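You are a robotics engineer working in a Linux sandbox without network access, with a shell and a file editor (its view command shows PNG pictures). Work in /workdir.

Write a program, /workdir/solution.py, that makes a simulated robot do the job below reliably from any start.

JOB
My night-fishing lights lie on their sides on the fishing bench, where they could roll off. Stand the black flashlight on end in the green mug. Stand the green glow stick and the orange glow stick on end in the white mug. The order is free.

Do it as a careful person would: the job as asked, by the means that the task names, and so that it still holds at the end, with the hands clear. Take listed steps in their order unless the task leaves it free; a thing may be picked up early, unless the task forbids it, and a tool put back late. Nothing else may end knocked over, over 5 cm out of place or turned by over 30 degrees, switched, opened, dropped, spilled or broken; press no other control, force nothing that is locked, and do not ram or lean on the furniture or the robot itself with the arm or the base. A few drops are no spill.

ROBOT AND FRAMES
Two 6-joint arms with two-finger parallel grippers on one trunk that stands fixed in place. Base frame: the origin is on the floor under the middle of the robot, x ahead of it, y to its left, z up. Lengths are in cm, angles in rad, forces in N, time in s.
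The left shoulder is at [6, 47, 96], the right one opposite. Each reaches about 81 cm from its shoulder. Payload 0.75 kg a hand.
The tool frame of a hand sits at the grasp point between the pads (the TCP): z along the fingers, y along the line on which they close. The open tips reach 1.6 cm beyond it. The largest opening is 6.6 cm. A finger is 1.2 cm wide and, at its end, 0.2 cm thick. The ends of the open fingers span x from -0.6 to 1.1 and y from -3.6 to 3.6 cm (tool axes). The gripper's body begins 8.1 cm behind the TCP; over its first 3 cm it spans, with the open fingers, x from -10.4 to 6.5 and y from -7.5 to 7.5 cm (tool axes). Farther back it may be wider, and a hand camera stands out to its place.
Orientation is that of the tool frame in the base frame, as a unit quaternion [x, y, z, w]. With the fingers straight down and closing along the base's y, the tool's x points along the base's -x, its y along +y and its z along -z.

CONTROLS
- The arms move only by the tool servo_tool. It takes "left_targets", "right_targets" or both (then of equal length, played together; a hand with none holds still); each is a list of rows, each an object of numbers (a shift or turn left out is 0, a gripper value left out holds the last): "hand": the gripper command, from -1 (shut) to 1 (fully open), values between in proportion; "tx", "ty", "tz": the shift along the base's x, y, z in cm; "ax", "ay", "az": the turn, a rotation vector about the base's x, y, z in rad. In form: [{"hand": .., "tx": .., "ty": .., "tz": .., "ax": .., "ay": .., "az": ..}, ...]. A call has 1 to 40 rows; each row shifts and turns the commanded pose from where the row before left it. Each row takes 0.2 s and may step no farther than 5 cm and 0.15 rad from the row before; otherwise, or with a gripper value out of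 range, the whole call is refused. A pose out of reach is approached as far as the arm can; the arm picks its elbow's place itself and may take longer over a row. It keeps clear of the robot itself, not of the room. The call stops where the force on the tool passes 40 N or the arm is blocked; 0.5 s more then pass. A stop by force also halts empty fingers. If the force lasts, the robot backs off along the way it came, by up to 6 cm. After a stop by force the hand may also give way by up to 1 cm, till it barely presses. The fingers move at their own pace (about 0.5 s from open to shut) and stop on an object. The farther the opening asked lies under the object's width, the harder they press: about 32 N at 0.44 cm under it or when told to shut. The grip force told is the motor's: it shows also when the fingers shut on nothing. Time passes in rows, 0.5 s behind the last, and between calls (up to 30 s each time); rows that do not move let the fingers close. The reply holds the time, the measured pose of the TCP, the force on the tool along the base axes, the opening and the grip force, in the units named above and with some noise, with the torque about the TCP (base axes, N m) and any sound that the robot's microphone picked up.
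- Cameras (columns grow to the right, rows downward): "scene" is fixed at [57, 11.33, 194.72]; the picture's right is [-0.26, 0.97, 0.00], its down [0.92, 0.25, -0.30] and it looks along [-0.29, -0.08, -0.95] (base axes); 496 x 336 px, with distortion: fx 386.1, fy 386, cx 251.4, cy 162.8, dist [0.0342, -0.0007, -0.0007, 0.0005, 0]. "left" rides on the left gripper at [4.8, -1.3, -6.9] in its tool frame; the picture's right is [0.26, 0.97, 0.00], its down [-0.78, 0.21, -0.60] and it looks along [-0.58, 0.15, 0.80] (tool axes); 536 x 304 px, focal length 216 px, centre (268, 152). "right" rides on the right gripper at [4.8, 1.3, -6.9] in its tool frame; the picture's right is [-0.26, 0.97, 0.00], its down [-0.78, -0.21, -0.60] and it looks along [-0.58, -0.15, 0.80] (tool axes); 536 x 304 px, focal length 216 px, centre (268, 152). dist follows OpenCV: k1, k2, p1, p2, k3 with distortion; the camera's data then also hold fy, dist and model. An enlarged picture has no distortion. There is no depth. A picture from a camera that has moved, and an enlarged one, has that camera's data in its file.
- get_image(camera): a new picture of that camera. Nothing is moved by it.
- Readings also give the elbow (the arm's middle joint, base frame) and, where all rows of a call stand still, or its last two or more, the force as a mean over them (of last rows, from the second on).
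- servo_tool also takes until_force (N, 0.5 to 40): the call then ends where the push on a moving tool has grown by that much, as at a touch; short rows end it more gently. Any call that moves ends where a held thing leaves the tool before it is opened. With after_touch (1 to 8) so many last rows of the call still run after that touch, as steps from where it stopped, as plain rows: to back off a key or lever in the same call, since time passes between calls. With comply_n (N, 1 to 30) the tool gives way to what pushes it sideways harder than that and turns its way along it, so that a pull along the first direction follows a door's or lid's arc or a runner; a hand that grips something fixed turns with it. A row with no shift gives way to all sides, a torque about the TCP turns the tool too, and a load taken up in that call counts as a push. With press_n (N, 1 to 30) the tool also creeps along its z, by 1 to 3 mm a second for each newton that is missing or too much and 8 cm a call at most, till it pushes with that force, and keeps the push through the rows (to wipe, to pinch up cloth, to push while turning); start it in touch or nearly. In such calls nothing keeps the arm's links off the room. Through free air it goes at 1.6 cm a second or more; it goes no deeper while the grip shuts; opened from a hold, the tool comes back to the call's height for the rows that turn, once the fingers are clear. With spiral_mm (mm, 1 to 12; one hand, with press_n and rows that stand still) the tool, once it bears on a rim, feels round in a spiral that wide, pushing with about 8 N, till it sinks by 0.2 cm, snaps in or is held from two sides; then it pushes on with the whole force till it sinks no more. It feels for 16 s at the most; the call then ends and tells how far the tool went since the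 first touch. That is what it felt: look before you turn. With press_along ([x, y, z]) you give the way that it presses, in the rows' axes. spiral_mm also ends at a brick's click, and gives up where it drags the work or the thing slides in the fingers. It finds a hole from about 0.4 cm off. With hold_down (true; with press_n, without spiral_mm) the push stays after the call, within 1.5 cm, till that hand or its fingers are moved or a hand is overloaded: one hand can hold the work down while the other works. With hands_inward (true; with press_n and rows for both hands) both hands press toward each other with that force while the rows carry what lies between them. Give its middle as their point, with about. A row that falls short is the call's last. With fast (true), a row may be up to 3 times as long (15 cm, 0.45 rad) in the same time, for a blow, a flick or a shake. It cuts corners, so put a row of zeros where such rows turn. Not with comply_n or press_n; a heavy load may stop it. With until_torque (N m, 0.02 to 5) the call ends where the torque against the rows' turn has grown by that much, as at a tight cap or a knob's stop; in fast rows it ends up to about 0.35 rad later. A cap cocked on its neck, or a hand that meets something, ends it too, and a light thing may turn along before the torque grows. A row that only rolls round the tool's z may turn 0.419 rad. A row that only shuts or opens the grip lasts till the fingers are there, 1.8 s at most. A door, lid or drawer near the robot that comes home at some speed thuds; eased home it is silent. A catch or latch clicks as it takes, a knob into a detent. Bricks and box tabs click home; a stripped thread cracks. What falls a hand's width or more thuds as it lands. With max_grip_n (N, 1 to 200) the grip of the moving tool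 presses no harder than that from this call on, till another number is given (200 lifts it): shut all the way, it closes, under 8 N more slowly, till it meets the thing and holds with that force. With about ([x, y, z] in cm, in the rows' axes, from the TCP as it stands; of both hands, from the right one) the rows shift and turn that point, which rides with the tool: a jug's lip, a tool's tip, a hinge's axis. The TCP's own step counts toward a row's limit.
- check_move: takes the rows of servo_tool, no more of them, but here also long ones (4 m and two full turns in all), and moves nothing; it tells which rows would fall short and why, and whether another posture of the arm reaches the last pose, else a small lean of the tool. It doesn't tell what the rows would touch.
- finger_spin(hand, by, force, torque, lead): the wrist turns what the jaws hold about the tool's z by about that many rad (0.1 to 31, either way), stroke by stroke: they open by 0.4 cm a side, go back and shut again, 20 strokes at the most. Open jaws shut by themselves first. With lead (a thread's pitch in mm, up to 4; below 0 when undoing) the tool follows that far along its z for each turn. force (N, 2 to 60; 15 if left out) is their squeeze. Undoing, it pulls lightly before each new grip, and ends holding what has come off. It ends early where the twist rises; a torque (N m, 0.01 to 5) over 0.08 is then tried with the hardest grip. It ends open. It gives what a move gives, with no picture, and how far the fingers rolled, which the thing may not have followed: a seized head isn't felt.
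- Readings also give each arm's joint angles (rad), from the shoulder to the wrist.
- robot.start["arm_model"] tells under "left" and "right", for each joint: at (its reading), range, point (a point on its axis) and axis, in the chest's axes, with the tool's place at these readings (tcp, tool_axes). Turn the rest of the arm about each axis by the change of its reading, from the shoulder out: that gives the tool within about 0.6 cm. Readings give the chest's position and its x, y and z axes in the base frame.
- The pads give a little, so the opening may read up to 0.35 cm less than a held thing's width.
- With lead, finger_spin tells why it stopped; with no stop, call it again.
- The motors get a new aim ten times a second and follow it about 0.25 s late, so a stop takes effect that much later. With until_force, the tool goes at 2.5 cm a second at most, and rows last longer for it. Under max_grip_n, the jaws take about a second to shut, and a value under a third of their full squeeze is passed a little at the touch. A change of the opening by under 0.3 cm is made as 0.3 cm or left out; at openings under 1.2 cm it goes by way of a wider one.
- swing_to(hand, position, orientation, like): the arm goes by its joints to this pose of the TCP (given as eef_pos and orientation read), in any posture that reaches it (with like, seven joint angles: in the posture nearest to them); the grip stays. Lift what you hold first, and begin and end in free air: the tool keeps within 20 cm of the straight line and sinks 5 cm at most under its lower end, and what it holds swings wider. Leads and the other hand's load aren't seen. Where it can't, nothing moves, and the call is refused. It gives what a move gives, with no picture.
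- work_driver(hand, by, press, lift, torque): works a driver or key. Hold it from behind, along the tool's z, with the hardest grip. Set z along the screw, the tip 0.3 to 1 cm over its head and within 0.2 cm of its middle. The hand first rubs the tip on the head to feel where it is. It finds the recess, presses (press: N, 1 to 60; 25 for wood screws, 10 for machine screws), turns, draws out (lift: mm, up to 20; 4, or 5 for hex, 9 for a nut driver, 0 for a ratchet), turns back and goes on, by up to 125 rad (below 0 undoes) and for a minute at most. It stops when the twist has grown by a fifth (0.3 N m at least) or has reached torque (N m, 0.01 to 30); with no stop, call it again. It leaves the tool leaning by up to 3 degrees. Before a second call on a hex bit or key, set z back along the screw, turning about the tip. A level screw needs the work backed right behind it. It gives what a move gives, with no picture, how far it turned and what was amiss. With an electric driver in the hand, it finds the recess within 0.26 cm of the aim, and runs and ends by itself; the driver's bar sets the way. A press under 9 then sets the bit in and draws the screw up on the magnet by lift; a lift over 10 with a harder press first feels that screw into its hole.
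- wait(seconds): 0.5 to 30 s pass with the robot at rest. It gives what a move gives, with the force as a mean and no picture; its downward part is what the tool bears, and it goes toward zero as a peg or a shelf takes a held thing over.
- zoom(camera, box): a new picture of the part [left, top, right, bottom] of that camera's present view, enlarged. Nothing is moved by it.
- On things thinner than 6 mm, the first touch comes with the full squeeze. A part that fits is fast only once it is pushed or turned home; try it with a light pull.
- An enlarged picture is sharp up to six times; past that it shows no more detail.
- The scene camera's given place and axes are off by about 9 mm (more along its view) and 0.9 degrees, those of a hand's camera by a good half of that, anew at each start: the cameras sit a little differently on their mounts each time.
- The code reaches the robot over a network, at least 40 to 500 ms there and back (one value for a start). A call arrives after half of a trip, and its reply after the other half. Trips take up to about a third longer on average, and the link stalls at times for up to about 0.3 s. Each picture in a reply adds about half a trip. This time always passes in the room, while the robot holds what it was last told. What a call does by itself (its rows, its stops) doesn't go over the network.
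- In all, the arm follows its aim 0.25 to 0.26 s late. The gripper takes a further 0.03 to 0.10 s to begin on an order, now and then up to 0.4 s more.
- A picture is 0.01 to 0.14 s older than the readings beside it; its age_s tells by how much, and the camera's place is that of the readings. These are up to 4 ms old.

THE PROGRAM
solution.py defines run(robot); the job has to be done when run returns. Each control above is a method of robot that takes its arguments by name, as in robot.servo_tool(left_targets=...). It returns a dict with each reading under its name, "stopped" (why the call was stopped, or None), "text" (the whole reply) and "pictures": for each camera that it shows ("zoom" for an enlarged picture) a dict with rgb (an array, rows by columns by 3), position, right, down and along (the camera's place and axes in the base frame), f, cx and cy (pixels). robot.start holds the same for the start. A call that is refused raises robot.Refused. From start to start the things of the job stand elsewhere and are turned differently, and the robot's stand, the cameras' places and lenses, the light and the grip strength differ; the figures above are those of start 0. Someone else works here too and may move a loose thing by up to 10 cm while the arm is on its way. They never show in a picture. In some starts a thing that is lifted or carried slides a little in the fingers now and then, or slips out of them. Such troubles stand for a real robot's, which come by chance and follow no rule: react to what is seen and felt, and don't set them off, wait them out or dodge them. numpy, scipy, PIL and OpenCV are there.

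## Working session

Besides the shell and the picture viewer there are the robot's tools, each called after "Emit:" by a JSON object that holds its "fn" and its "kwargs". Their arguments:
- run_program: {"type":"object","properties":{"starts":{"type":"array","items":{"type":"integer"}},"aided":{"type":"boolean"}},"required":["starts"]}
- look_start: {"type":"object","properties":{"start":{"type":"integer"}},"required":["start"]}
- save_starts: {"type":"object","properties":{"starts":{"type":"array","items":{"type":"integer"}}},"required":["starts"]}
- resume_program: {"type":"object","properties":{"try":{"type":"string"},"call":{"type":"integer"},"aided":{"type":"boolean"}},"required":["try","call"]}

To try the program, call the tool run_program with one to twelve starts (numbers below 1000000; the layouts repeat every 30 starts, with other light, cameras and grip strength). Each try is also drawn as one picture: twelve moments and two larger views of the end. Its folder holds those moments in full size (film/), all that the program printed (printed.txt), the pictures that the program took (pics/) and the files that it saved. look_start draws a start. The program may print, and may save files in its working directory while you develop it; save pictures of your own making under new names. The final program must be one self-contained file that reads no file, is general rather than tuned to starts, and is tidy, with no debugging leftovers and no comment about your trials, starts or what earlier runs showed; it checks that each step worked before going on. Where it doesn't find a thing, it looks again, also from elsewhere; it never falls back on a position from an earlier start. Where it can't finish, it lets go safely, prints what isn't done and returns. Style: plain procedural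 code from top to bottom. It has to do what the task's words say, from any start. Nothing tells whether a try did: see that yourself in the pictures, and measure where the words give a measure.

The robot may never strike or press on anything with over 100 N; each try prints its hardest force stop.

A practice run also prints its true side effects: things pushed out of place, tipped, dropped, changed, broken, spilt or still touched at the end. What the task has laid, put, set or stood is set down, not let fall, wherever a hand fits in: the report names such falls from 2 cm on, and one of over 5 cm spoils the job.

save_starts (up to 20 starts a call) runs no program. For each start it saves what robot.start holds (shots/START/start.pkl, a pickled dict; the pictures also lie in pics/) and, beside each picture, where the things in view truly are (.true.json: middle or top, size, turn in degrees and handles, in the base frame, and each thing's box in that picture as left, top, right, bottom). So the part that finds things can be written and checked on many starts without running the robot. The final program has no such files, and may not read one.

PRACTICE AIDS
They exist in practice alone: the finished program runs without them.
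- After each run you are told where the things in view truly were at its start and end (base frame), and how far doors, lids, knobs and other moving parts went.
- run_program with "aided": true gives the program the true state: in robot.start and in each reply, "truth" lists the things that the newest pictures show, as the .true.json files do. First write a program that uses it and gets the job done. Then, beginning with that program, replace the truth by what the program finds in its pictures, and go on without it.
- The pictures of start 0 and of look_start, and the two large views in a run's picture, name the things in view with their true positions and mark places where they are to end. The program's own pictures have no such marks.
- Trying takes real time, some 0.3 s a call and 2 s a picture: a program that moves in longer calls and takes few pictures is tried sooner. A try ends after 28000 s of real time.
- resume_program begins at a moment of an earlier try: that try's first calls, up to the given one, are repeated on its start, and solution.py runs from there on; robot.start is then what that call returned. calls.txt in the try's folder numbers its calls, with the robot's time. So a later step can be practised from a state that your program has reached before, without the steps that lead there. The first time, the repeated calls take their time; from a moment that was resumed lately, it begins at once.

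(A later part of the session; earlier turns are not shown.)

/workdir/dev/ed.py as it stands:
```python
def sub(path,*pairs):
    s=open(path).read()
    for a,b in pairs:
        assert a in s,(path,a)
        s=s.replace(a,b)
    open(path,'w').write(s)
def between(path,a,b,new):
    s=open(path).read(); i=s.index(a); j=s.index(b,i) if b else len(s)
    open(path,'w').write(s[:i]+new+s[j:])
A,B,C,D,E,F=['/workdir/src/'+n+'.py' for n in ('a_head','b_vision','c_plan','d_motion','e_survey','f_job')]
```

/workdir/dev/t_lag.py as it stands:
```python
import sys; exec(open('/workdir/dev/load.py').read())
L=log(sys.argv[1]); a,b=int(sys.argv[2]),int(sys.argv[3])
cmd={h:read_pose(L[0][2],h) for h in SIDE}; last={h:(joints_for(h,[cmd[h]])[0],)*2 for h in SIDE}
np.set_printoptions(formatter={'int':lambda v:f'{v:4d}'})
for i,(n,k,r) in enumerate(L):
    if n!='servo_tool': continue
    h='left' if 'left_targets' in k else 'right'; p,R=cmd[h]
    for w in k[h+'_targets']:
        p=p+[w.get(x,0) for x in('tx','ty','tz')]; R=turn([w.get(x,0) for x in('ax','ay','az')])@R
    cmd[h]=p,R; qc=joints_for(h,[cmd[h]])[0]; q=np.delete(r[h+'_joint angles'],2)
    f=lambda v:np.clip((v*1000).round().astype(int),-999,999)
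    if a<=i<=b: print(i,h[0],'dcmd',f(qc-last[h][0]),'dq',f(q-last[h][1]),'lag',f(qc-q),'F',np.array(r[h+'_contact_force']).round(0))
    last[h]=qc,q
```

```bash
cd /workdir
grep -v -e fit_ -e go_to runs/008_start8/dev.txt | cut -c1-200 | sed 's/np.float64//g' | grep -v -e 'set_fingers: [246]' | head -120
```

```text
[8] survey: {'green mug': ([ 55.96, -23.61,  97.5 ]), 'white mug': ([55.93, 11.53, 97.5 ]), 'flashlight': ([ 49.71, -32.74,  89.9 ]), 'green stick': ([ 53.72, -10.31,  88.7 ]), 'orange stick': ([45.69
[9] swing: True [ 46.01 -23.49 109.24] q [ 0.53  0.42  0.87 -0.01  1.86  0.53]
[10] locate_mug: [ 55.94 -23.53  97.06] twist [-1.73  1.94 -0.03]
[11] swing: True [ 29.83 -47.05 116.47] q [-0.01 -0.35  1.57  0.01  1.91 -0.01]
[11] calibrate_scene: True [-0.03  0.08  0.  ] [(0.9), (0.87)]
[11] plan_next: orange stick left direct True slant 60 inset 3.0 roll 0.0 gap 2.0 score 5.0
[13] swing: True [ 46.26  25.46 100.45] q [ 0.27  0.27  1.49  0.55  1.35 -1.48]
!! The orange stick is not where it was.
[22] swing: True [ 30.53  47.09 117.02] q [ 0.03 -0.3   1.51 -0.04  1.95 -0.01]
[28] survey: {'green mug': ([ 55.93, -23.53,  97.5 ]), 'white mug': ([55.9 , 11.61, 97.5 ]), 'flashlight': ([ 49.69, -32.65,  89.9 ]), 'green stick': ([ 53.69, -10.25,  88.7 ]), 'orange stick': ([42.9
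[28] plan_next: orange stick left direct True slant 60 inset 3.0 roll 0.0 gap 1.9 score 4.8
[30] swing: True [ 43.89  19.67 100.89] q [ 0.41  0.26  1.49  0.54  1.28 -1.37]
[38] set_fingers: 0.0 -> 1.47 at [43.71 11.91 89.97] F [0.6, 3.7, 13.9] play [ 4.   16.    6.16  1.6   4.    1.69]
[40] swing: True [ 57.41  11.26 111.56] q [ 0.75  0.48  0.96 -0.56  0.96 -2.43]
[41] see_held: tip in light [ 0.35 -0.03 -4.01] slant 60
[41] locate_mug: None twist [0. 0. 0.]
!! The white mug is not where it was.
[44] swing: True [ 52.95  26.16 103.37] q [ 0.43  0.21  1.46 -0.04  0.99  0.07]
[54] swing: True [ 30.33  46.99 117.1 ] q [ 0.   -0.33  1.53 -0.    1.92  0.  ]
[60] survey: {'green mug': ([ 55.93, -23.53,  97.5 ]), 'white mug': ([55.9, 11.6, 97.5]), 'flashlight': ([ 49.69, -32.66,  89.9 ]), 'orange stick': ([58.23, 24.92, 88.7 ]), 'green stick': ([ 53.69, -1
[60] plan_next: orange stick left direct True slant 60 inset 3.0 roll 0.0 gap 2.0 score 5.0
[62] swing: True [ 47.15  29.82 100.1 ] q [ 0.39  0.01  1.84  0.03  0.8  -0.05]
[71] set_fingers: 0.0 -> 1.47 at [53.21 25.61 90.31] F [-12.1, 6.9, 5.7] play [ 2.8  19.98  6.77  3.31  3.33  1.6 ]
[73] swing: True [ 58.49  12.46 111.35] q [0.36 0.69 0.61 0.78 1.31 2.26]
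[74] see_held: tip in light [ 0.34 -0.02 -4.2 ] slant 61
[74] locate_mug: [55.39 11.2  97.56] twist [ 0.06 -2.72 -0.37]
[76] see_held: tip in light [ 0.34 -0.02 -4.2 ] slant 61
[76] locate_mug: [55.04 11.55 97.58] twist [-0.33 -2.81 -1.1 ]
[79] see_held: tip in light [ 0.33 -0.02 -4.2 ] slant 61
[79] locate_mug: [55.17 11.57 97.5 ] twist [-0.44 -2.48 -1.27]
[86] locate_mug: [55.77 11.74 97.86] twist [-0.19 -1.65 -0.75]
[86] light_colour: 0.90
[86] note_if_standing: True
[87] swing: True [ 30.28  47.09 118.04] q [-0.02 -0.28  1.46  0.02  2.01 -0.04]
[93] survey: {'green mug': ([ 55.93, -23.53,  97.5 ]), 'white mug': ([55.9 , 11.61, 97.5 ]), 'orange stick': ([57.37, 10.2 , 95.58]), 'flashlight': ([ 49.69, -32.66,  89.9 ]), 'green stick': ([ 53.69,
[93] plan_next: flashlight right direct True slant 62 inset 1.8 roll 0.0 gap 3.1 score 4.5
[95] swing: True [ 39.61 -33.73 102.34] q [ 0.45 -0.26  2.04 -0.17  0.92  0.39]
[104] set_fingers: 0.0 -> 3.86 at [ 47.1  -33.07  90.18] F [-12.5, -3.3, 0.7] play [ 2.18 16.   10.13  2.76  3.35  3.63]
!!    STOPPED 105 stopped in row 9 (right hand): the held thing left the tool; the commanded pose is now the measured one
!! The flashlight is not in the fingers.
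[106] swing: True [ 30.27 -46.88 116.59] q [ 0.   -0.34  1.56  0.    1.9   0.01]
[112] survey: {'green mug': ([ 55.94, -23.51,  97.5 ]), 'white mug': ([55.9 , 11.61, 97.5 ]), 'orange stick': ([57.37, 10.2 , 95.58]), 'flashlight': ([ 47.13, -34.17,  89.9 ]), 'green stick': ([ 53.69
[112] plan_next: flashlight right direct True slant 62 inset 1.8 roll -0.18 gap 2.3 score 4.4
[114] swing: True [ 35.86 -34.39 102.23] q [ 0.6  -0.36  2.15 -0.39  0.99  0.46]
[123] set_fingers: 0.0 -> 3.74 at [ 44.64 -34.64  90.25] F [-13.2, -3.4, 2.9] play [ 2.18 16.    7.53  3.39  5.38  2.61]
!!    STOPPED 124 stopped in row 8 (right hand): the held thing left the tool; the commanded pose is now the measured one
!! The flashlight is not in the fingers.
[125] swing: True [ 30.16 -47.02 116.33] q [-0.   -0.34  1.57  0.    1.9  -0.  ]
[131] survey: {'green mug': ([ 55.93, -23.49,  97.5 ]), 'white mug': ([55.9 , 11.61, 97.5 ]), 'orange stick': ([57.37, 10.2 , 95.58]), 'flashlight': ([ 46.58, -35.08,  89.9 ]), 'green stick': ([ 53.69
[131] plan_next: flashlight right direct True slant 57 inset 1.8 roll -0.18 gap 2.2 score 4.5
[133] swing: True [ 34.53 -33.8  101.88] q [ 0.72 -0.38  2.21 -0.56  1.    0.81]
[142] set_fingers: 0.0 -> 3.78 at [ 44.22 -35.22  90.52] F [-10.6, -3.7, 2.6] play [ 2.18 16.    8.47  7.82  5.38  8.  ]
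[144] swing: True [ 56.1  -24.61 108.5 ] q [0.19 0.27 1.38 0.84 1.01 2.  ]
[145] see_held: tip in light [ 0.74 -0.03 -3.01] slant 57
[145] locate_mug: [ 55.72 -23.12  97.48] twist [-0.73 -0.96 -0.85]
[149] see_held: tip in light [ 1.4  -0.03 -3.11] slant 47
[149] locate_mug: [ 55.79 -22.97  97.51] twist [-0.79 -0.81 -0.95]
[152] see_held: tip in light [ 0.81 -0.02 -3.04] slant 57
[152] locate_mug: [ 55.91 -22.95  97.5 ] twist [-0.4   0.83 -0.64]
[156] see_held: tip in light [ 0.08 -0.11 -2.78] slant 26
[156] locate_mug: [ 55.81 -22.5   97.51] twist [-0.22  0.09 -0.32]
[158] swing: True [ 55.52 -23.3  109.76] q [0.33 0.5  0.79 0.31 1.52 2.56]
[159] see_held: tip in light [ 0.81 -0.03 -3.03] slant 57
[159] locate_mug: [ 56.29 -23.51  97.55] twist [-1.49  1.39 -1.04]
[160] swing: True [ 55.85 -24.25 109.41] q [0.18 0.25 1.43 0.94 0.97 1.87]
[161] see_held: tip in light [ 1.39 -0.03 -3.1 ] slant 46
[161] locate_mug: [ 55.98 -23.05  97.54] twist [-1.64 -0.19 -1.18]
[164] see_held: tip in light [ 0.82 -0.03 -3.04] slant 57
[164] locate_mug: [ 56.1  -22.89  97.51] twist [-1.24  1.5  -0.91]
[168] see_held: tip in light [ 1.36 -0.03 -3.09] slant 46
[168] locate_mug: [ 55.93 -22.5   97.55] twist [-0.86  0.72 -0.3 ]
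[175] locate_mug: [ 55.92 -22.9   97.11] twist [-2.24 -1.07 -1.59]
[175] light_colour: 0.88
[175] note_if_standing: True
[176] swing: True [ 30.15 -47.19 117.39] q [-0.02 -0.3   1.49  0.02  1.98 -0.03]
[181] survey: {'green mug': ([ 55.93, -23.51,  97.5 ]), 'white mug': ([55.9 , 11.61, 97.5 ]), 'orange stick': ([57.37, 10.2 , 95.58]), 'flashlight': ([ 54.84, -24.55,  93.65]), 'green stick': ([ 53.69
[181] plan_next: green stick right direct False slant 75 inset 7.0 roll -0.18 gap 1.9 score 4.1
[183] swing: True [ 49.32 -12.04 101.86] q [ 0.7   0.5   1.02 -0.05  1.31 -0.41]
[192] set_fingers: 0.0 -> 1.43 at [ 53.03 -10.87  89.74] F [-7.4, -5.0, 10.3] play [ 2.25 16.84 10.56  3.36  5.45  3.88]
!!    STOPPED 193 stopped in row 5 (right hand): the held thing left the tool; the commanded pose is now the measured one
!! The green stick is not in the fingers.
[196] swing: True [ 30.36 -46.89 118.07] q [ 0.02 -0.32  1.49 -0.03  1.95  0.02]
[201] survey: {'green mug': ([ 55.93, -23.52,  97.5 ]), 'white mug': ([55.9 , 11.61, 97.5 ]), 'orange stick': ([57.37, 10.21, 95.58]), 'flashlight': ([ 54.84, -24.56,  93.65]), 'green stick': ([ 53.73
[201] plan_next: green stick right direct False slant 75 inset 7.0 roll -0.18 gap 1.9 score 4.4
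[203] swing: True [ 49.42 -12.57 101.74] q [ 0.69  0.5   1.02 -0.07  1.33 -0.41]
[212] set_fingers: 0.0 -> 1.45 at [ 53.29 -11.42  89.73] F [-12.4, -10.1, 8.9] play [ 1.86 16.84 10.56  3.47  8.    2.42]
[214] swing: True [ 48.07 -38.83 103.24] q [ 0.12  0.05  1.64  0.16  1.18 -1.15]
[223] swing: True [ 30.67 -46.97 116.89] q [ 0.03 -0.3   1.52 -0.04  1.94  0.01]
[228] survey: {'green mug': ([ 55.92, -23.52,  97.5 ]), 'white mug': ([55.9 , 11.61, 97.5 ]), 'orange stick': ([57.37, 10.2 , 95.58]), 'flashlight': ([ 54.84, -24.55,  93.65]), 'green stick': ([ 48.3,
[228] plan_next: green stick right direct False slant 90 inset 7.0 roll 0.0 gap 2.5 score 5.0
[230] swing: True [ 48.04 -38.79 102.54] q [ 0.18  0.26  1.35  0.02  1.57 -0.97]
[238] set_fingers: 0.0 -> 1.47 at [ 48.61 -38.51  89.61] F [-0.9, -0.6, 18.9] play [ 1.6  16.77  7.36  1.6   2.8   3.11]
[240] swing: True [ 48.62 -38.7  102.78] q [ 0.19  0.26  1.34 -0.    1.55 -1.01]
[249] swing: True [ 30.48 -47.04 117.32] q [ 0.03 -0.31  1.51 -0.05  1.95  0.01]
[254] survey: {'green mug': ([ 55.93, -23.52,  97.5 ]), 'white mug': ([55.9 , 11.61, 97.5 ]), 'orange stick': ([57.37, 10.21, 95.58]), 'flashlight': ([ 54.85, -24.56,  93.65]), 'green stick': ([ 48.21
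[254] plan_next: green stick right direct False slant 90 inset 7.0 roll 0.0 gap 2.5 score 5.0
[256] swing: True [ 48.46 -39.02 102.61] q [ 0.18  0.27  1.33  0.01  1.57 -0.99]
[265] set_fingers: 0.0 -> 1.47 at [ 48.58 -38.68  89.6 ] F [5.4, 1.6, 21.0] play [ 2.58 18.38  7.74  1.6   4.37  1.7 ]
[267] swing: True [ 48.66 -38.58 102.63] q [ 0.2   0.26  1.33 -0.    1.55 -1.01]
[276] swing: True [ 30.6  -46.89 117.39] q [ 0.03 -0.31  1.5  -0.04  1.94  0.02]
[281] survey: {'green mug': ([ 55.91, -23.5 ,  97.5 ]), 'white mug': ([55.9 , 11.61, 97.5 ]), 'orange stick': ([57.37, 10.2 , 95.58]), 'flashlight': ([ 54.83, -24.54,  93.66]), 'green stick': ([ 48.2 
[281] plan_next: green stick right direct False slant 90 inset 7.0 roll 0.0 gap 2.5 score 5.0
[283] swing: True [ 47.97 -38.92 102.53] q [ 0.18  0.25  1.35  0.01  1.56 -0.99]
[291] set_fingers: 0.0 -> 1.47 at [ 48.58 -38.48  89.6 ] F [4.7, 0.5, 22.8] play [ 1.6  19.22  5.71  1.6   1.75  1.87]
[293] swing: True [ 48.64 -38.65 102.7 ] q [ 0.19  0.26  1.34  0.    1.54 -1.01]
[302] swing: True [ 30.52 -46.88 117.03] q [ 0.04 -0.31  1.52 -0.04  1.94  0.02]
[307] survey: {'green mug': ([ 55.92, -23.51,  97.5 ]), 'white mug': ([55.9 , 11.61, 97.5 ]), 'orange stick': ([57.37, 10.2 , 95.58]), 'flashlight': ([ 54.83, -24.55,  93.65]), 'green stick': ([ 48.09
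[307] plan_next: green stick right direct False slant 90 inset 7.0 roll 0.0 gap 2.5 score 5.0
[309] swing: True [ 48.41 -38.92 102.8 ] q [ 0.18  0.25  1.34  0.01  1.55 -0.99]
!!    STOPPED 318 stopped in row 1 (right hand): the force on the tool passed its limit at 44 N (the readings are from after the stop); the commanded pose is now the measured one
[318] set_fingers: 0.0 -> 2.42 at [ 48.27 -38.52  89.61] F [4.4, 2.1, 22.3] play [ 1.94 17.73  4.86  1.6   4.11  1.74]
!! The green stick is not in the fingers.
[321] swing: True [ 30.69 -46.96 117.37] q [ 0.03 -0.3   1.5  -0.04  1.95  0.  ]
[326] survey: {'green mug': ([ 55.93, -23.52,  97.5 ]), 'white mug': ([55.9 , 11.61, 97.5 ]), 'orange stick': ([57.37, 10.2 , 95.58]), 'flashlight': ([ 54.84, -24.55,  93.65]), 'green stick': ([ 47.83
[326] plan_next: green stick right direct False slant 90 inset 7.0 roll 0.0 gap 2.5 score 5.0
[328] swing: True [ 47.72 -38.83 102.44] q [ 0.19  0.24  1.37  0.01  1.56 -0.97]
[336] set_fingers: 0.0 -> 1.47 at [ 48.14 -38.27  89.59] F [4.9, 1.4, 20.9] play [ 2.31 17.73  4.86  1.6   4.11  2.5 ]
[338] swing: True [ 48.61 -41.61 102.79] q [ 0.12  0.24  1.36  0.    1.54 -1.07]
[348] swing: True [ 30.34 -46.88 116.91] q [ 0.04 -0.31  1.53 -0.04  1.94  0.02]
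[353] survey: {'green mug': ([ 55.93, -23.52,  97.5 ]), 'white mug': ([55.9 , 11.61, 97.5 ]), 'orange stick': ([57.37, 10.2 , 95.58]), 'flashlight': ([ 54.85, -24.56,  93.65]), 'green stick': ([ 48.1 
```

```bash
cd /workdir; wc -l src/*.py dev/*; cat src/a_head.py src/b_vision.py
```

```text
     134 src/a_head.py
     266 src/b_vision.py
     255 src/c_plan.py
      99 src/d_motion.py
     208 src/e_survey.py
     198 src/f_job.py
       1 dev/build.sh
      28 dev/common.py
      10 dev/ed.py
      31 dev/exp1.py
      32 dev/exp2.py
      39 dev/exp3.py
      12 dev/exp4.py
      24 dev/gripview.py
      16 dev/kin.py
      35 dev/load.py
    7432 dev/m0.png
    7971 dev/m1.png
    7673 dev/m2.png
    7315 dev/m3.png
      11 dev/montage.py
      14 dev/show.py
      10 dev/t_cues.py
      49 dev/t_finger.py
      13 dev/t_lag.py
      24 dev/t_plan.py
       5 dev/t_plan2.py
       9 dev/t_scene.py
      24 dev/t_survey.py
      23 dev/t_why.py
       9 dev/t_x.py
      43 dev/truecam.py
   11523 dev/v.png
      47 dev/wrap.py
   43583 total
"""Stand the flashlight in the green mug and both glow sticks in the white mug.

Each light is gripped near one end with the hand leaning back, so that a quarter
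turn leaves it hanging upright with the hand camera looking down along it.  The
scene camera gives the rough layout; the hand camera guides the last centimetres.
Lengths are in cm and angles in rad.  A pose is a pair (position, rotation matrix).
"""
import itertools

import cv2
import numpy as np
from scipy.ndimage import map_coordinates
from scipy.spatial.transform import Rotation

UP = np.array([0.0, 0.0, 1.0])
BENCH = 88.0
BENCH_AREA = (22.0, 76.0, -62.0, 58.0)
CLUTTER_PLANE, CLUTTER_CELL = BENCH + 1.0, 0.5
MUG_RADIUS, MUG_BORE = 3.9, 3.5
MUG_RIM, MUG_FLOOR = BENCH + 9.5, BENCH + 0.7

# The lights are prisms; radius is taken over the corners and rest is the height of the lying axis.
# They are approached with that opening and held at one of the slants, with the fingertips
# at one of the insets from the end that is to be the top (the best first).
STICK = dict(cue="stick", length=14.0, radius=0.8, sides=6, rest=0.7, mug="white mug",
             opening=4.0, sink=0.5, insets=(3.0, 4.0, 1.8), slants=np.radians([60, 53, 67, 46, 74, 80]))
LIGHTS = {
    "flashlight": dict(cue="flashlight", length=10.0, radius=2.0, sides=8, rest=1.9, mug="green mug",
                       opening=6.6, sink=0.2, insets=(1.8,), slants=np.radians([52, 47, 57, 62])),
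    "green stick": STICK,
    "orange stick": STICK,
}
MUGS = ("green mug", "white mug")

SIDE = {"right": 1, "left": -1}
UPPER_ARM, UPPER_ARM_BEND, FOREARM, HAND_LENGTH = 30.59, 0.1974, 30.0, 20.0
TIP = np.array([0.3, 0.0, 1.6])
FULL_OPENING = 6.6
# The joints' ranges, less the stretched elbow and the straight wrist, where the arm loses its way.
JOINT_LOW = np.array([-3.05, -1.81, 0.35, -3.05, 0.25, -3.05])
JOINT_HIGH = np.array([3.05, 1.22, 3.10, 3.05, 2.19, 3.05])
# A first guess at how far a joint's command has to lead before friction lets the joint move.
JOINT_PLAY = np.array([0.004, 0.016, 0.010, 0.004, 0.004, 0.004])
# Distances from the grip at which the hand stops to look on its way in.
STATIONS = (14.0, 7.0, 3.0)
LIFT = 13.0
# Heights over its final place at which a held light stops while the hand looks again.
HEIGHTS = (10.0, 6.0, 0.7)
# How much the fingers open to let go, and how often the bench is looked over and a light tried.
RELEASE, ROUNDS = 1.1, 14
# Sideways leans of the hand, which keep its wide body off a mug beside the light.
ROLLS = (0.0, -0.18, 0.18, -0.36, 0.36, -0.52, 0.52)


# ---------------------------------------------------------------- geometry

def turn(vector):
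    return Rotation.from_rotvec(vector).as_matrix()


def turn_vector(matrix):
    return Rotation.from_matrix(matrix).as_rotvec()


def unit(vector):
    return vector / np.linalg.norm(vector, axis=-1, keepdims=True)


def level(heading):
    return np.stack([np.cos(heading), np.sin(heading), 0 * heading], -1)


def ring(radius, count=48, start=0.0):
    return radius * level(start + np.arange(count) * 2 * np.pi / count)


def place(pose, points):
    """Points of a body frame in the base frame."""
    return pose[0] + np.asarray(points) @ pose[1].T


def chain(outer, inner):
    return place(outer, inner[0]), outer[1] @ inner[1]


def inverse(pose):
    return -pose[1].T @ pose[0], pose[1].T


def lying(centre, heading):
    """Pose of a lying light: z runs along it and y across it, level with the bench."""
    along = level(heading)
    return np.array(centre, float), np.column_stack([-UP, np.cross(UP, along), along])


def upright(foot, down, name, heading=0.0):
    """Pose of a light standing on its foot: z runs down along it and x toward the heading."""
    across = unit(np.cross(down, level(heading)))
    return foot - down * LIGHTS[name]["length"] / 2, np.column_stack([np.cross(across, down), across, down])


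def light_corners(name, grown=0.0):
    light = LIGHTS[name]
    face, half = ring(light["radius"] + grown, light["sides"], np.pi / light["sides"]), light["length"] / 2 + grown
    return np.vstack([face - UP * half, face + UP * half])


def finger_corners(side, opening, back):
    """One finger in the tool frame, from its tip back to z = back."""
    corners = []
    for z in (TIP[2], back):
        depth = TIP[2] - z
        for x in (-0.2 - 0.35 * depth, 0.79 + 0.2 * depth):
            for y in (0.04 + 0.094 * depth, 0.17 + 0.45 * depth):
                corners.append([x, side * (opening / 2 + y), z])
    return np.array(corners)


def grip_pose(name, slant, inset, roll=0.0):
    """The tool's pose in a light's frame: fingers at an angle to it, their tips inset from its top end."""
    light = LIGHTS[name]
    depth = min(0.6, light["rest"] - 0.5 * abs(np.cos(slant)) - 1.3 * light["radius"] * abs(np.sin(roll)))
    rotation = turn(roll * UP) @ turn([0, slant, 0])
    return np.array([depth, 0, inset - light["length"] / 2]) - rotation @ TIP, rotation


def backed(pose, distance):
    """A tool pose drawn back along its fingers."""
    return pose[0] - distance * pose[1][:, 2], pose[1]


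def raised(pose, height):
    return pose[0] + height * UP, pose[1]


# ---------------------------------------------------------------- pictures

def ramp(value, low, high):
    return np.clip((value - low) / (high - low), 0, 1)


def camera_pose(picture):
    axes = np.column_stack([picture["right"], picture["down"], picture["along"]])
    return np.array(picture["position"], float), Rotation.from_matrix(axes).as_matrix()


def make_view(picture):
    """A picture's camera data and its colour cues, each taken relative to the bench's wood."""
    rgb = cv2.GaussianBlur(picture["rgb"].astype(np.float32), (0, 0), 0.6)
    greenish = np.log((rgb[..., 1] + 10) / (rgb[..., 0] + 10))
    clipped = rgb[..., :2].max(2) > 248
    # Where wood is overexposed, its red and green are restored from its blue.
    burnt = ramp(rgb[..., :1], 246, 252) * ramp(rgb[..., 2:], 238, 222)
    rgb += burnt * np.maximum(rgb[..., 2:] * np.float32([1.6, 1.38, 1]) - rgb, 0)
    logs = np.log(rgb + 10)
    r, g, b = logs.transpose(2, 0, 1)
    wood = (r - b > 0.3) & (r - b < 0.7) & (g < r) & (g > r - 0.3) & (r > 4.8)
    wood_colour = np.median(logs[wood], 0) if wood.sum() > 500 else np.log([200, 170, 122])
    r, g, b = (logs - wood_colour.astype(np.float32)).transpose(2, 0, 1)
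    bright, warm, cool = (r + g + b) / 3, r - b, (g + b) / 2 - r
    peak = np.maximum(r, g)
    stick = ramp(np.where(clipped, np.maximum(peak, 0.1), peak) - b, 0.15, 0.8) * ramp(peak, -0.75, -0.45) * ramp(warm, -0.15, 0)
    cues = {
        "flashlight": ramp(-bright, 0.25, 1.2) * ramp(g - r, 0.45, 0.3) * ramp(warm, 0.3, 0.1),
        "stick": stick,
        "green stick": stick * np.maximum(ramp(g - r, 0.08, 0.25), clipped * ramp(greenish, -0.08, -0.02)),
        "orange stick": stick * np.maximum(ramp(g - r, -0.03, -0.18), clipped * ramp(greenish, -0.03, -0.1)),
        "green": ramp(g - r, 0.25, 0.45) * ramp(warm, 0.25, 0.1),
        "grey": ramp(warm, -0.12, -0.25) * ramp(g - r, 0.4, 0.28),
        "wood": ramp(cool, 0.16, 0.08) * ramp(warm, 0.4, 0.28) * ramp(g - r, 0.16, 0.08) * ramp(bright, -0.9, -0.7),
        "cool": ramp(cool, 0.0, 0.28),
        "shade": -bright,
    }
    return dict(picture, cues=cues, hidden=np.zeros(wood.shape, np.uint8), pose=camera_pose(picture))


def project(view, points):
    """Columns and rows at which points of the base frame show."""
    local = place(inverse(view["pose"]), points)
    depth = np.maximum(local[..., 2], 0.3)
    x, y = local[..., 0] / depth, local[..., 1] / depth
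    if "dist" in view:
        k1, k2, p1, p2, k3 = view["dist"]
        rr = np.minimum(x * x + y * y, 2.0)
        scale = 1 + rr * (k1 + rr * (k2 + rr * k3))
        x, y = (x * scale + 2 * p1 * x * y + p2 * (rr + 2 * x * x),
                y * scale + 2 * p2 * x * y + p1 * (rr + 2 * y * y))
    return np.stack([view["cx"] - 0.5 + view["f"] * x, view["cy"] - 0.5 + view.get("fy", view["f"]) * y], -1)


def sample(image, pixels, outside=0.0):
    return map_coordinates(image, [pixels[..., 1], pixels[..., 0]], order=1, cval=outside, output=np.float32)


def hide(view, points, margin=3):
    """Mark the part of the view that a convex body covers."""
    hull = cv2.convexHull(np.clip(project(view, points), -1e4, 1e4).round().astype(np.int32))
    cv2.fillConvexPoly(view["hidden"], hull, 1)
    cv2.polylines(view["hidden"], [hull], True, 1, 2 * margin + 1)


def silhouette(view, pose, corners, cue, count=100):
    """Points spread over a convex body's outline, with their outward directions in the picture."""
    pixels = project(view, place(pose, corners))
    order = cv2.convexHull(pixels.astype(np.float32), returnPoints=False).ravel()
    edges = pixels[np.roll(order, -1)] - pixels[order]
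    ends = np.r_[0, np.cumsum(np.linalg.norm(edges, axis=1))]
    spots = np.interp((np.arange(count) + 0.5) / count * ends[-1], ends, np.arange(len(ends)))
    edge, part = spots.astype(int), (spots % 1)[:, None]
    first, second = corners[order[edge]], corners[np.roll(order, -1)[edge]]
    depths = [np.maximum(place(chain(inverse(view["pose"]), pose), c)[:, 2:], 0.3) for c in (first, second)]
    part = part * depths[0] / (part * depths[0] + (1 - part) * depths[1])
    outward = unit(edges[edge][:, ::-1] * [1, -1])
    return first + part * (second - first), outward, cue


def find_edges(view, pose, outline, reach):
    """Search across an outline for the steepest fall of its cue; gives offsets and weights."""
    points, outward, cue = outline
    steps = np.arange(-reach - 1.5, reach + 1.6, 0.5)
    pixels = project(view, place(pose, points))[:, None] + steps[:, None] * outward[:, None]
    profile = sample(view["cues"][cue], pixels)
    covered = sample(view["hidden"], pixels, 1.0) > 0
    fall = np.where(covered[:, :-4] | covered[:, 4:], 0, profile[:, :-4] - profile[:, 4:])
    steps = steps[2:-2]
    best = 1 + np.argmax((fall * (1 - 0.3 * (steps / reach) ** 2))[:, 1:-1], 1)
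    before, peak, after = (fall[np.arange(len(best)), best + k] for k in (-1, 0, 1))
    shift = np.clip(0.5 * (before - after) / np.minimum(before - 2 * peak + after, -1e-6), -1, 1)
    return steps[best] + 0.5 * shift, ramp(peak, 0.08, 0.3), ~covered[:, covered.shape[1] // 2]


def fit_pose(view, outlines, pose, shift_sd, turn_sd, reach):
    """Move a pose until its outlines lie on the picture's edges.

    shift_sd (base axes) and turn_sd (body axes) say how far it may be from the given pose.
    Gives the pose and the number of outline points on an edge, over all and over the unhidden ones.
    """
    def moved(x):
        return pose[0] + x[:3], pose[1] @ turn(x[3:])

    stiffness = 1 / np.r_[np.ones(3) * shift_sd, np.ones(3) * turn_sd]
    x = np.zeros(6)
    for span in np.maximum(2.5, reach * 0.7 ** np.arange(9)):
        parts = outlines(moved(x))
        found = [find_edges(view, moved(x), part, span) for part in parts]
        points, outward = (np.vstack([part[k] for part in parts]) for k in (0, 1))
        offset, strength, visible = (np.concatenate([part[k] for part in found]) for k in range(3))

        def across(x):
            return np.sum(project(view, place(moved(x), points)) * outward, 1)

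        goal = across(x) + offset
        for tolerance in (span, span / 2.5, span / 5, span / 5):
            miss = goal - across(x)
            slope = np.column_stack([(across(x + 1e-4 * e) - across(x)) / 1e-4 for e in np.eye(6)])
            weight = strength / (1 + (miss / tolerance) ** 2) / span ** 2
            x = x + np.linalg.solve(slope.T @ (weight[:, None] * slope) + np.diag(stiffness ** 2),
                                    slope.T @ (weight * miss) - stiffness ** 2 * x)
    on_edge = np.sum((strength > 0.3) & (abs(goal - across(x)) < 1.2))
    return moved(x), on_edge / len(points), on_edge / max(visible.sum(), 1)


def light_outline(view, pose, corners, cue):
    """A light's outline, with enough points on each end to tell where it is."""
    points, outward, _ = silhouette(view, pose, corners, cue, 600)
    part = np.round(points[:, 2] / corners[:, 2].max() * 0.5001)
    groups = [(np.flatnonzero(part == end), count) for end, count in ((-1, 20), (0, 60), (1, 20))]
    chosen = np.concatenate([group[np.arange(count) * len(group) // count] for group, count in groups if len(group)])
    return points[chosen], outward[chosen], cue


def light_colour(view, name, cue, pose, grown):
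    """The mean of a cue along a line that runs outside a light's outline, or inside it."""
    pixels = project(view, place(pose, light_outline(view, pose, light_corners(name, grown), cue)[0]))
    seen = sample(view["hidden"], pixels, 1.0) == 0
    return np.sum(sample(view["cues"][cue], pixels) * seen) / (seen.sum() + 4)


def fit_light(view, name, cue, guesses, shift_sd, tilt_sd, reach):
    """Fit a light's prism from the likeliest of some poses, turned both to a face and to an edge."""
    corners = light_corners(name)
    guesses = sorted(guesses, key=lambda pose: light_colour(view, name, cue, pose, 0.6) - light_colour(view, name, cue, pose, -0.3))
    fits = [fit_pose(view, lambda at: [light_outline(view, at, corners, cue)], (pose[0], pose[1] @ turn(roll * UP)),
                     shift_sd, np.r_[np.ones(2) * tilt_sd, 0.15], reach)
            for pose in guesses[:2] for roll in (0, np.pi / LIGHTS[name]["sides"])]
    return max(fits, key=lambda fit: fit[1])


def nearby(pose, reach, angle):
    """Poses of a lying light all round a given one."""
    steps = np.linspace(-reach, reach, 7)
    return [(place(pose, [0, across, along]), turn(swivel * UP) @ pose[1])
            for across in steps for along in steps[1::2] for swivel in (-angle, 0, angle)]


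def fit_mug(view, pose, shift_sd, tilt_sd, reach):
    """Fit a mug by its outline and the edge of its floor; its frame is at the middle of the rim."""
    body = np.vstack([ring(MUG_RADIUS), ring(MUG_RADIUS) - UP * (MUG_RIM - BENCH)])
    floor = ring(MUG_BORE) - UP * (MUG_RIM - MUG_FLOOR)

    def outlines(at):
        points, outward, cue = silhouette(view, at, floor, "shade", 50)
        eye = place(inverse(at), view["pose"][0])
        at_rim = points + (eye - points) * (points[:, 2:] / (points[:, 2:] - eye[2]))
        seen = np.linalg.norm(at_rim, axis=1) < MUG_BORE - 0.3
        return [silhouette(view, at, body, "cool"), (points[seen], outward[seen], cue)]

    return fit_pose(view, outlines, pose, shift_sd, [tilt_sd, tilt_sd, 1e-3], reach)


def overhead(view, cue, height, area, cell):
    """A cue mapped onto a level plane, with the mask of what the camera sees of that plane."""
    x, y = np.meshgrid(np.arange(area[0], area[1], cell), np.arange(area[2], area[3], cell), indexing="ij")
    points = np.dstack([x, y, np.full(x.shape, height)])
    pixels = project(view, points)
    seen = (sample(view["hidden"], pixels, 1.0) == 0).astype(np.float32)
    return sample(view["cues"][cue], pixels) * seen, seen, points


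def mean_under(image, shape):
    return cv2.filter2D(image, -1, shape.astype(np.float32) / shape.sum(), borderType=cv2.BORDER_CONSTANT)


def spot_lights(view, name, edge, count, cell=0.25):
    """The likeliest poses of a light of this kind lying on the bench: its colour in the midst of wood."""
    light = LIGHTS[name]
    colour, seen, points = overhead(view, light["cue"], BENCH + light["rest"], (edge + 0.5, *BENCH_AREA[1:]), cell)
    wood = overhead(view, "wood", BENCH + light["rest"], (edge + 0.5, *BENCH_AREA[1:]), cell)[0]
    grid = np.mgrid[-38:39, -38:39] * cell
    headings, scores = np.arange(0, np.pi, np.pi / 36), []
    for heading in headings:
        along = abs(grid[0] * np.cos(heading) + grid[1] * np.sin(heading)) - light["length"] / 2
        across = abs(grid[1] * np.cos(heading) - grid[0] * np.sin(heading)) - light["radius"]
        gap = np.maximum(along, across)
        body, border = gap < -0.15, (gap > 0.7) & (gap < 2.0)
        contrast = mean_under(colour, body) - mean_under(colour, border)
        scores.append(contrast * ramp(mean_under(wood, border) / (mean_under(seen, border) + 0.02), 0.45, 0.7))
    score, best, poses = np.max(scores, 0), np.argmax(scores, 0), []
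    while len(poses) < count and score.max() > 0.2:
        at = np.unravel_index(np.argmax(score), score.shape)
        poses.append(lying(points[at], headings[best[at]]))
        x, y, z = np.moveaxis(abs(place(inverse(poses[-1]), points)), -1, 0)
        score[(y < light["radius"] + 1.0) & (z < light["length"])] = 0
    return poses


def spot_mugs(view, area, count, cell=0.2):
    """The likeliest places of mug rims within an area: a bright lip round grey, in the midst of wood."""
    grey, seen, points = overhead(view, "grey", MUG_RIM, area, cell)
    wood, green, shade = (overhead(view, cue, MUG_RIM, area, cell)[0] for cue in ("wood", "green", "shade"))
    radius = np.hypot(*np.mgrid[-27:28, -27:28]) * cell

    def band(image, inner, outer):
        shape = (radius >= inner) & (radius < outer)
        return mean_under(image, shape) / np.maximum(mean_under(seen, shape), 0.3)

    lip = band(np.minimum(shade, 0.5), 2.6, 3.3) - band(np.minimum(shade, 0.5), MUG_BORE, MUG_RADIUS - 0.1)
    score = band(grey, 2.2, 3.5) * ramp(band(wood + green, 4.1, 5.0), 0.1, 0.9) * (0.5 + ramp(lip, -0.2, 0.4) / 2)
    poses = []
    while len(poses) < count and score.max() > 0.15:
        centre = points[np.unravel_index(np.argmax(score), score.shape)]
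        poses.append((centre, np.eye(3)))
        score[np.linalg.norm(points - centre, axis=2) < 2 * MUG_BORE] = 0
    return poses


def bench_edge(view):
    """The x of the bench's front edge."""
    wood, seen, points = overhead(view, "wood", BENCH, BENCH_AREA, CLUTTER_CELL)
    share = wood.sum(1) / (seen.sum(1) + 1)
    return points[np.argmax(share > 0.6 * share.max()), 0, 0]


def map_clutter(view, things):
    """Distance maps to whatever else covers the bench, split into big (tall) and small (low) things."""
    known = dict(view, hidden=np.zeros_like(view["hidden"]))
    for name, pose in things.items():
        if name in MUGS:
            hide(known, place(pose, np.vstack([ring(5.2), ring(5.2) - UP * (MUG_RIM - BENCH)])))
            hide(known, place(pose, list(itertools.product((3, 8.5), (-1.5, 1.5), (0, -8)))))
        else:
            hide(known, place(pose, light_corners(name)), margin=5)
    wood, seen, points = overhead(view, "wood", CLUTTER_PLANE, BENCH_AREA, CLUTTER_CELL)
    covered = overhead(known, "wood", CLUTTER_PLANE, BENCH_AREA, CLUTTER_CELL)[1] < seen
    x, edge = points[..., 0], bench_edge(view)
    other = ((wood < 0.5) & (seen > 0) & ~covered & (x > edge + 3)).astype(np.uint8)

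    def disc(radius):
        return cv2.getStructuringElement(cv2.MORPH_ELLIPSE, (int(radius / CLUTTER_CELL) * 2 + 1,) * 2)

    other = cv2.morphologyEx(other, cv2.MORPH_OPEN, disc(0.5))
    big = cv2.morphologyEx(cv2.morphologyEx(other, cv2.MORPH_CLOSE, disc(0.5)), cv2.MORPH_OPEN, disc(2.5))
    tall = (cv2.dilate(big, disc(5)) * other > 0) | ((seen == 0) & (x > edge + 27))
    low = (other > 0) | ((seen == 0) & (x > edge))

    def distance(mask):
        return CLUTTER_CELL * cv2.distanceTransform((~mask).astype(np.uint8), cv2.DIST_L2, 5)

    return dict(eye=view["pose"][0], origin=points[0, 0], edge=edge, tall=distance(tall), low=distance(low))
```

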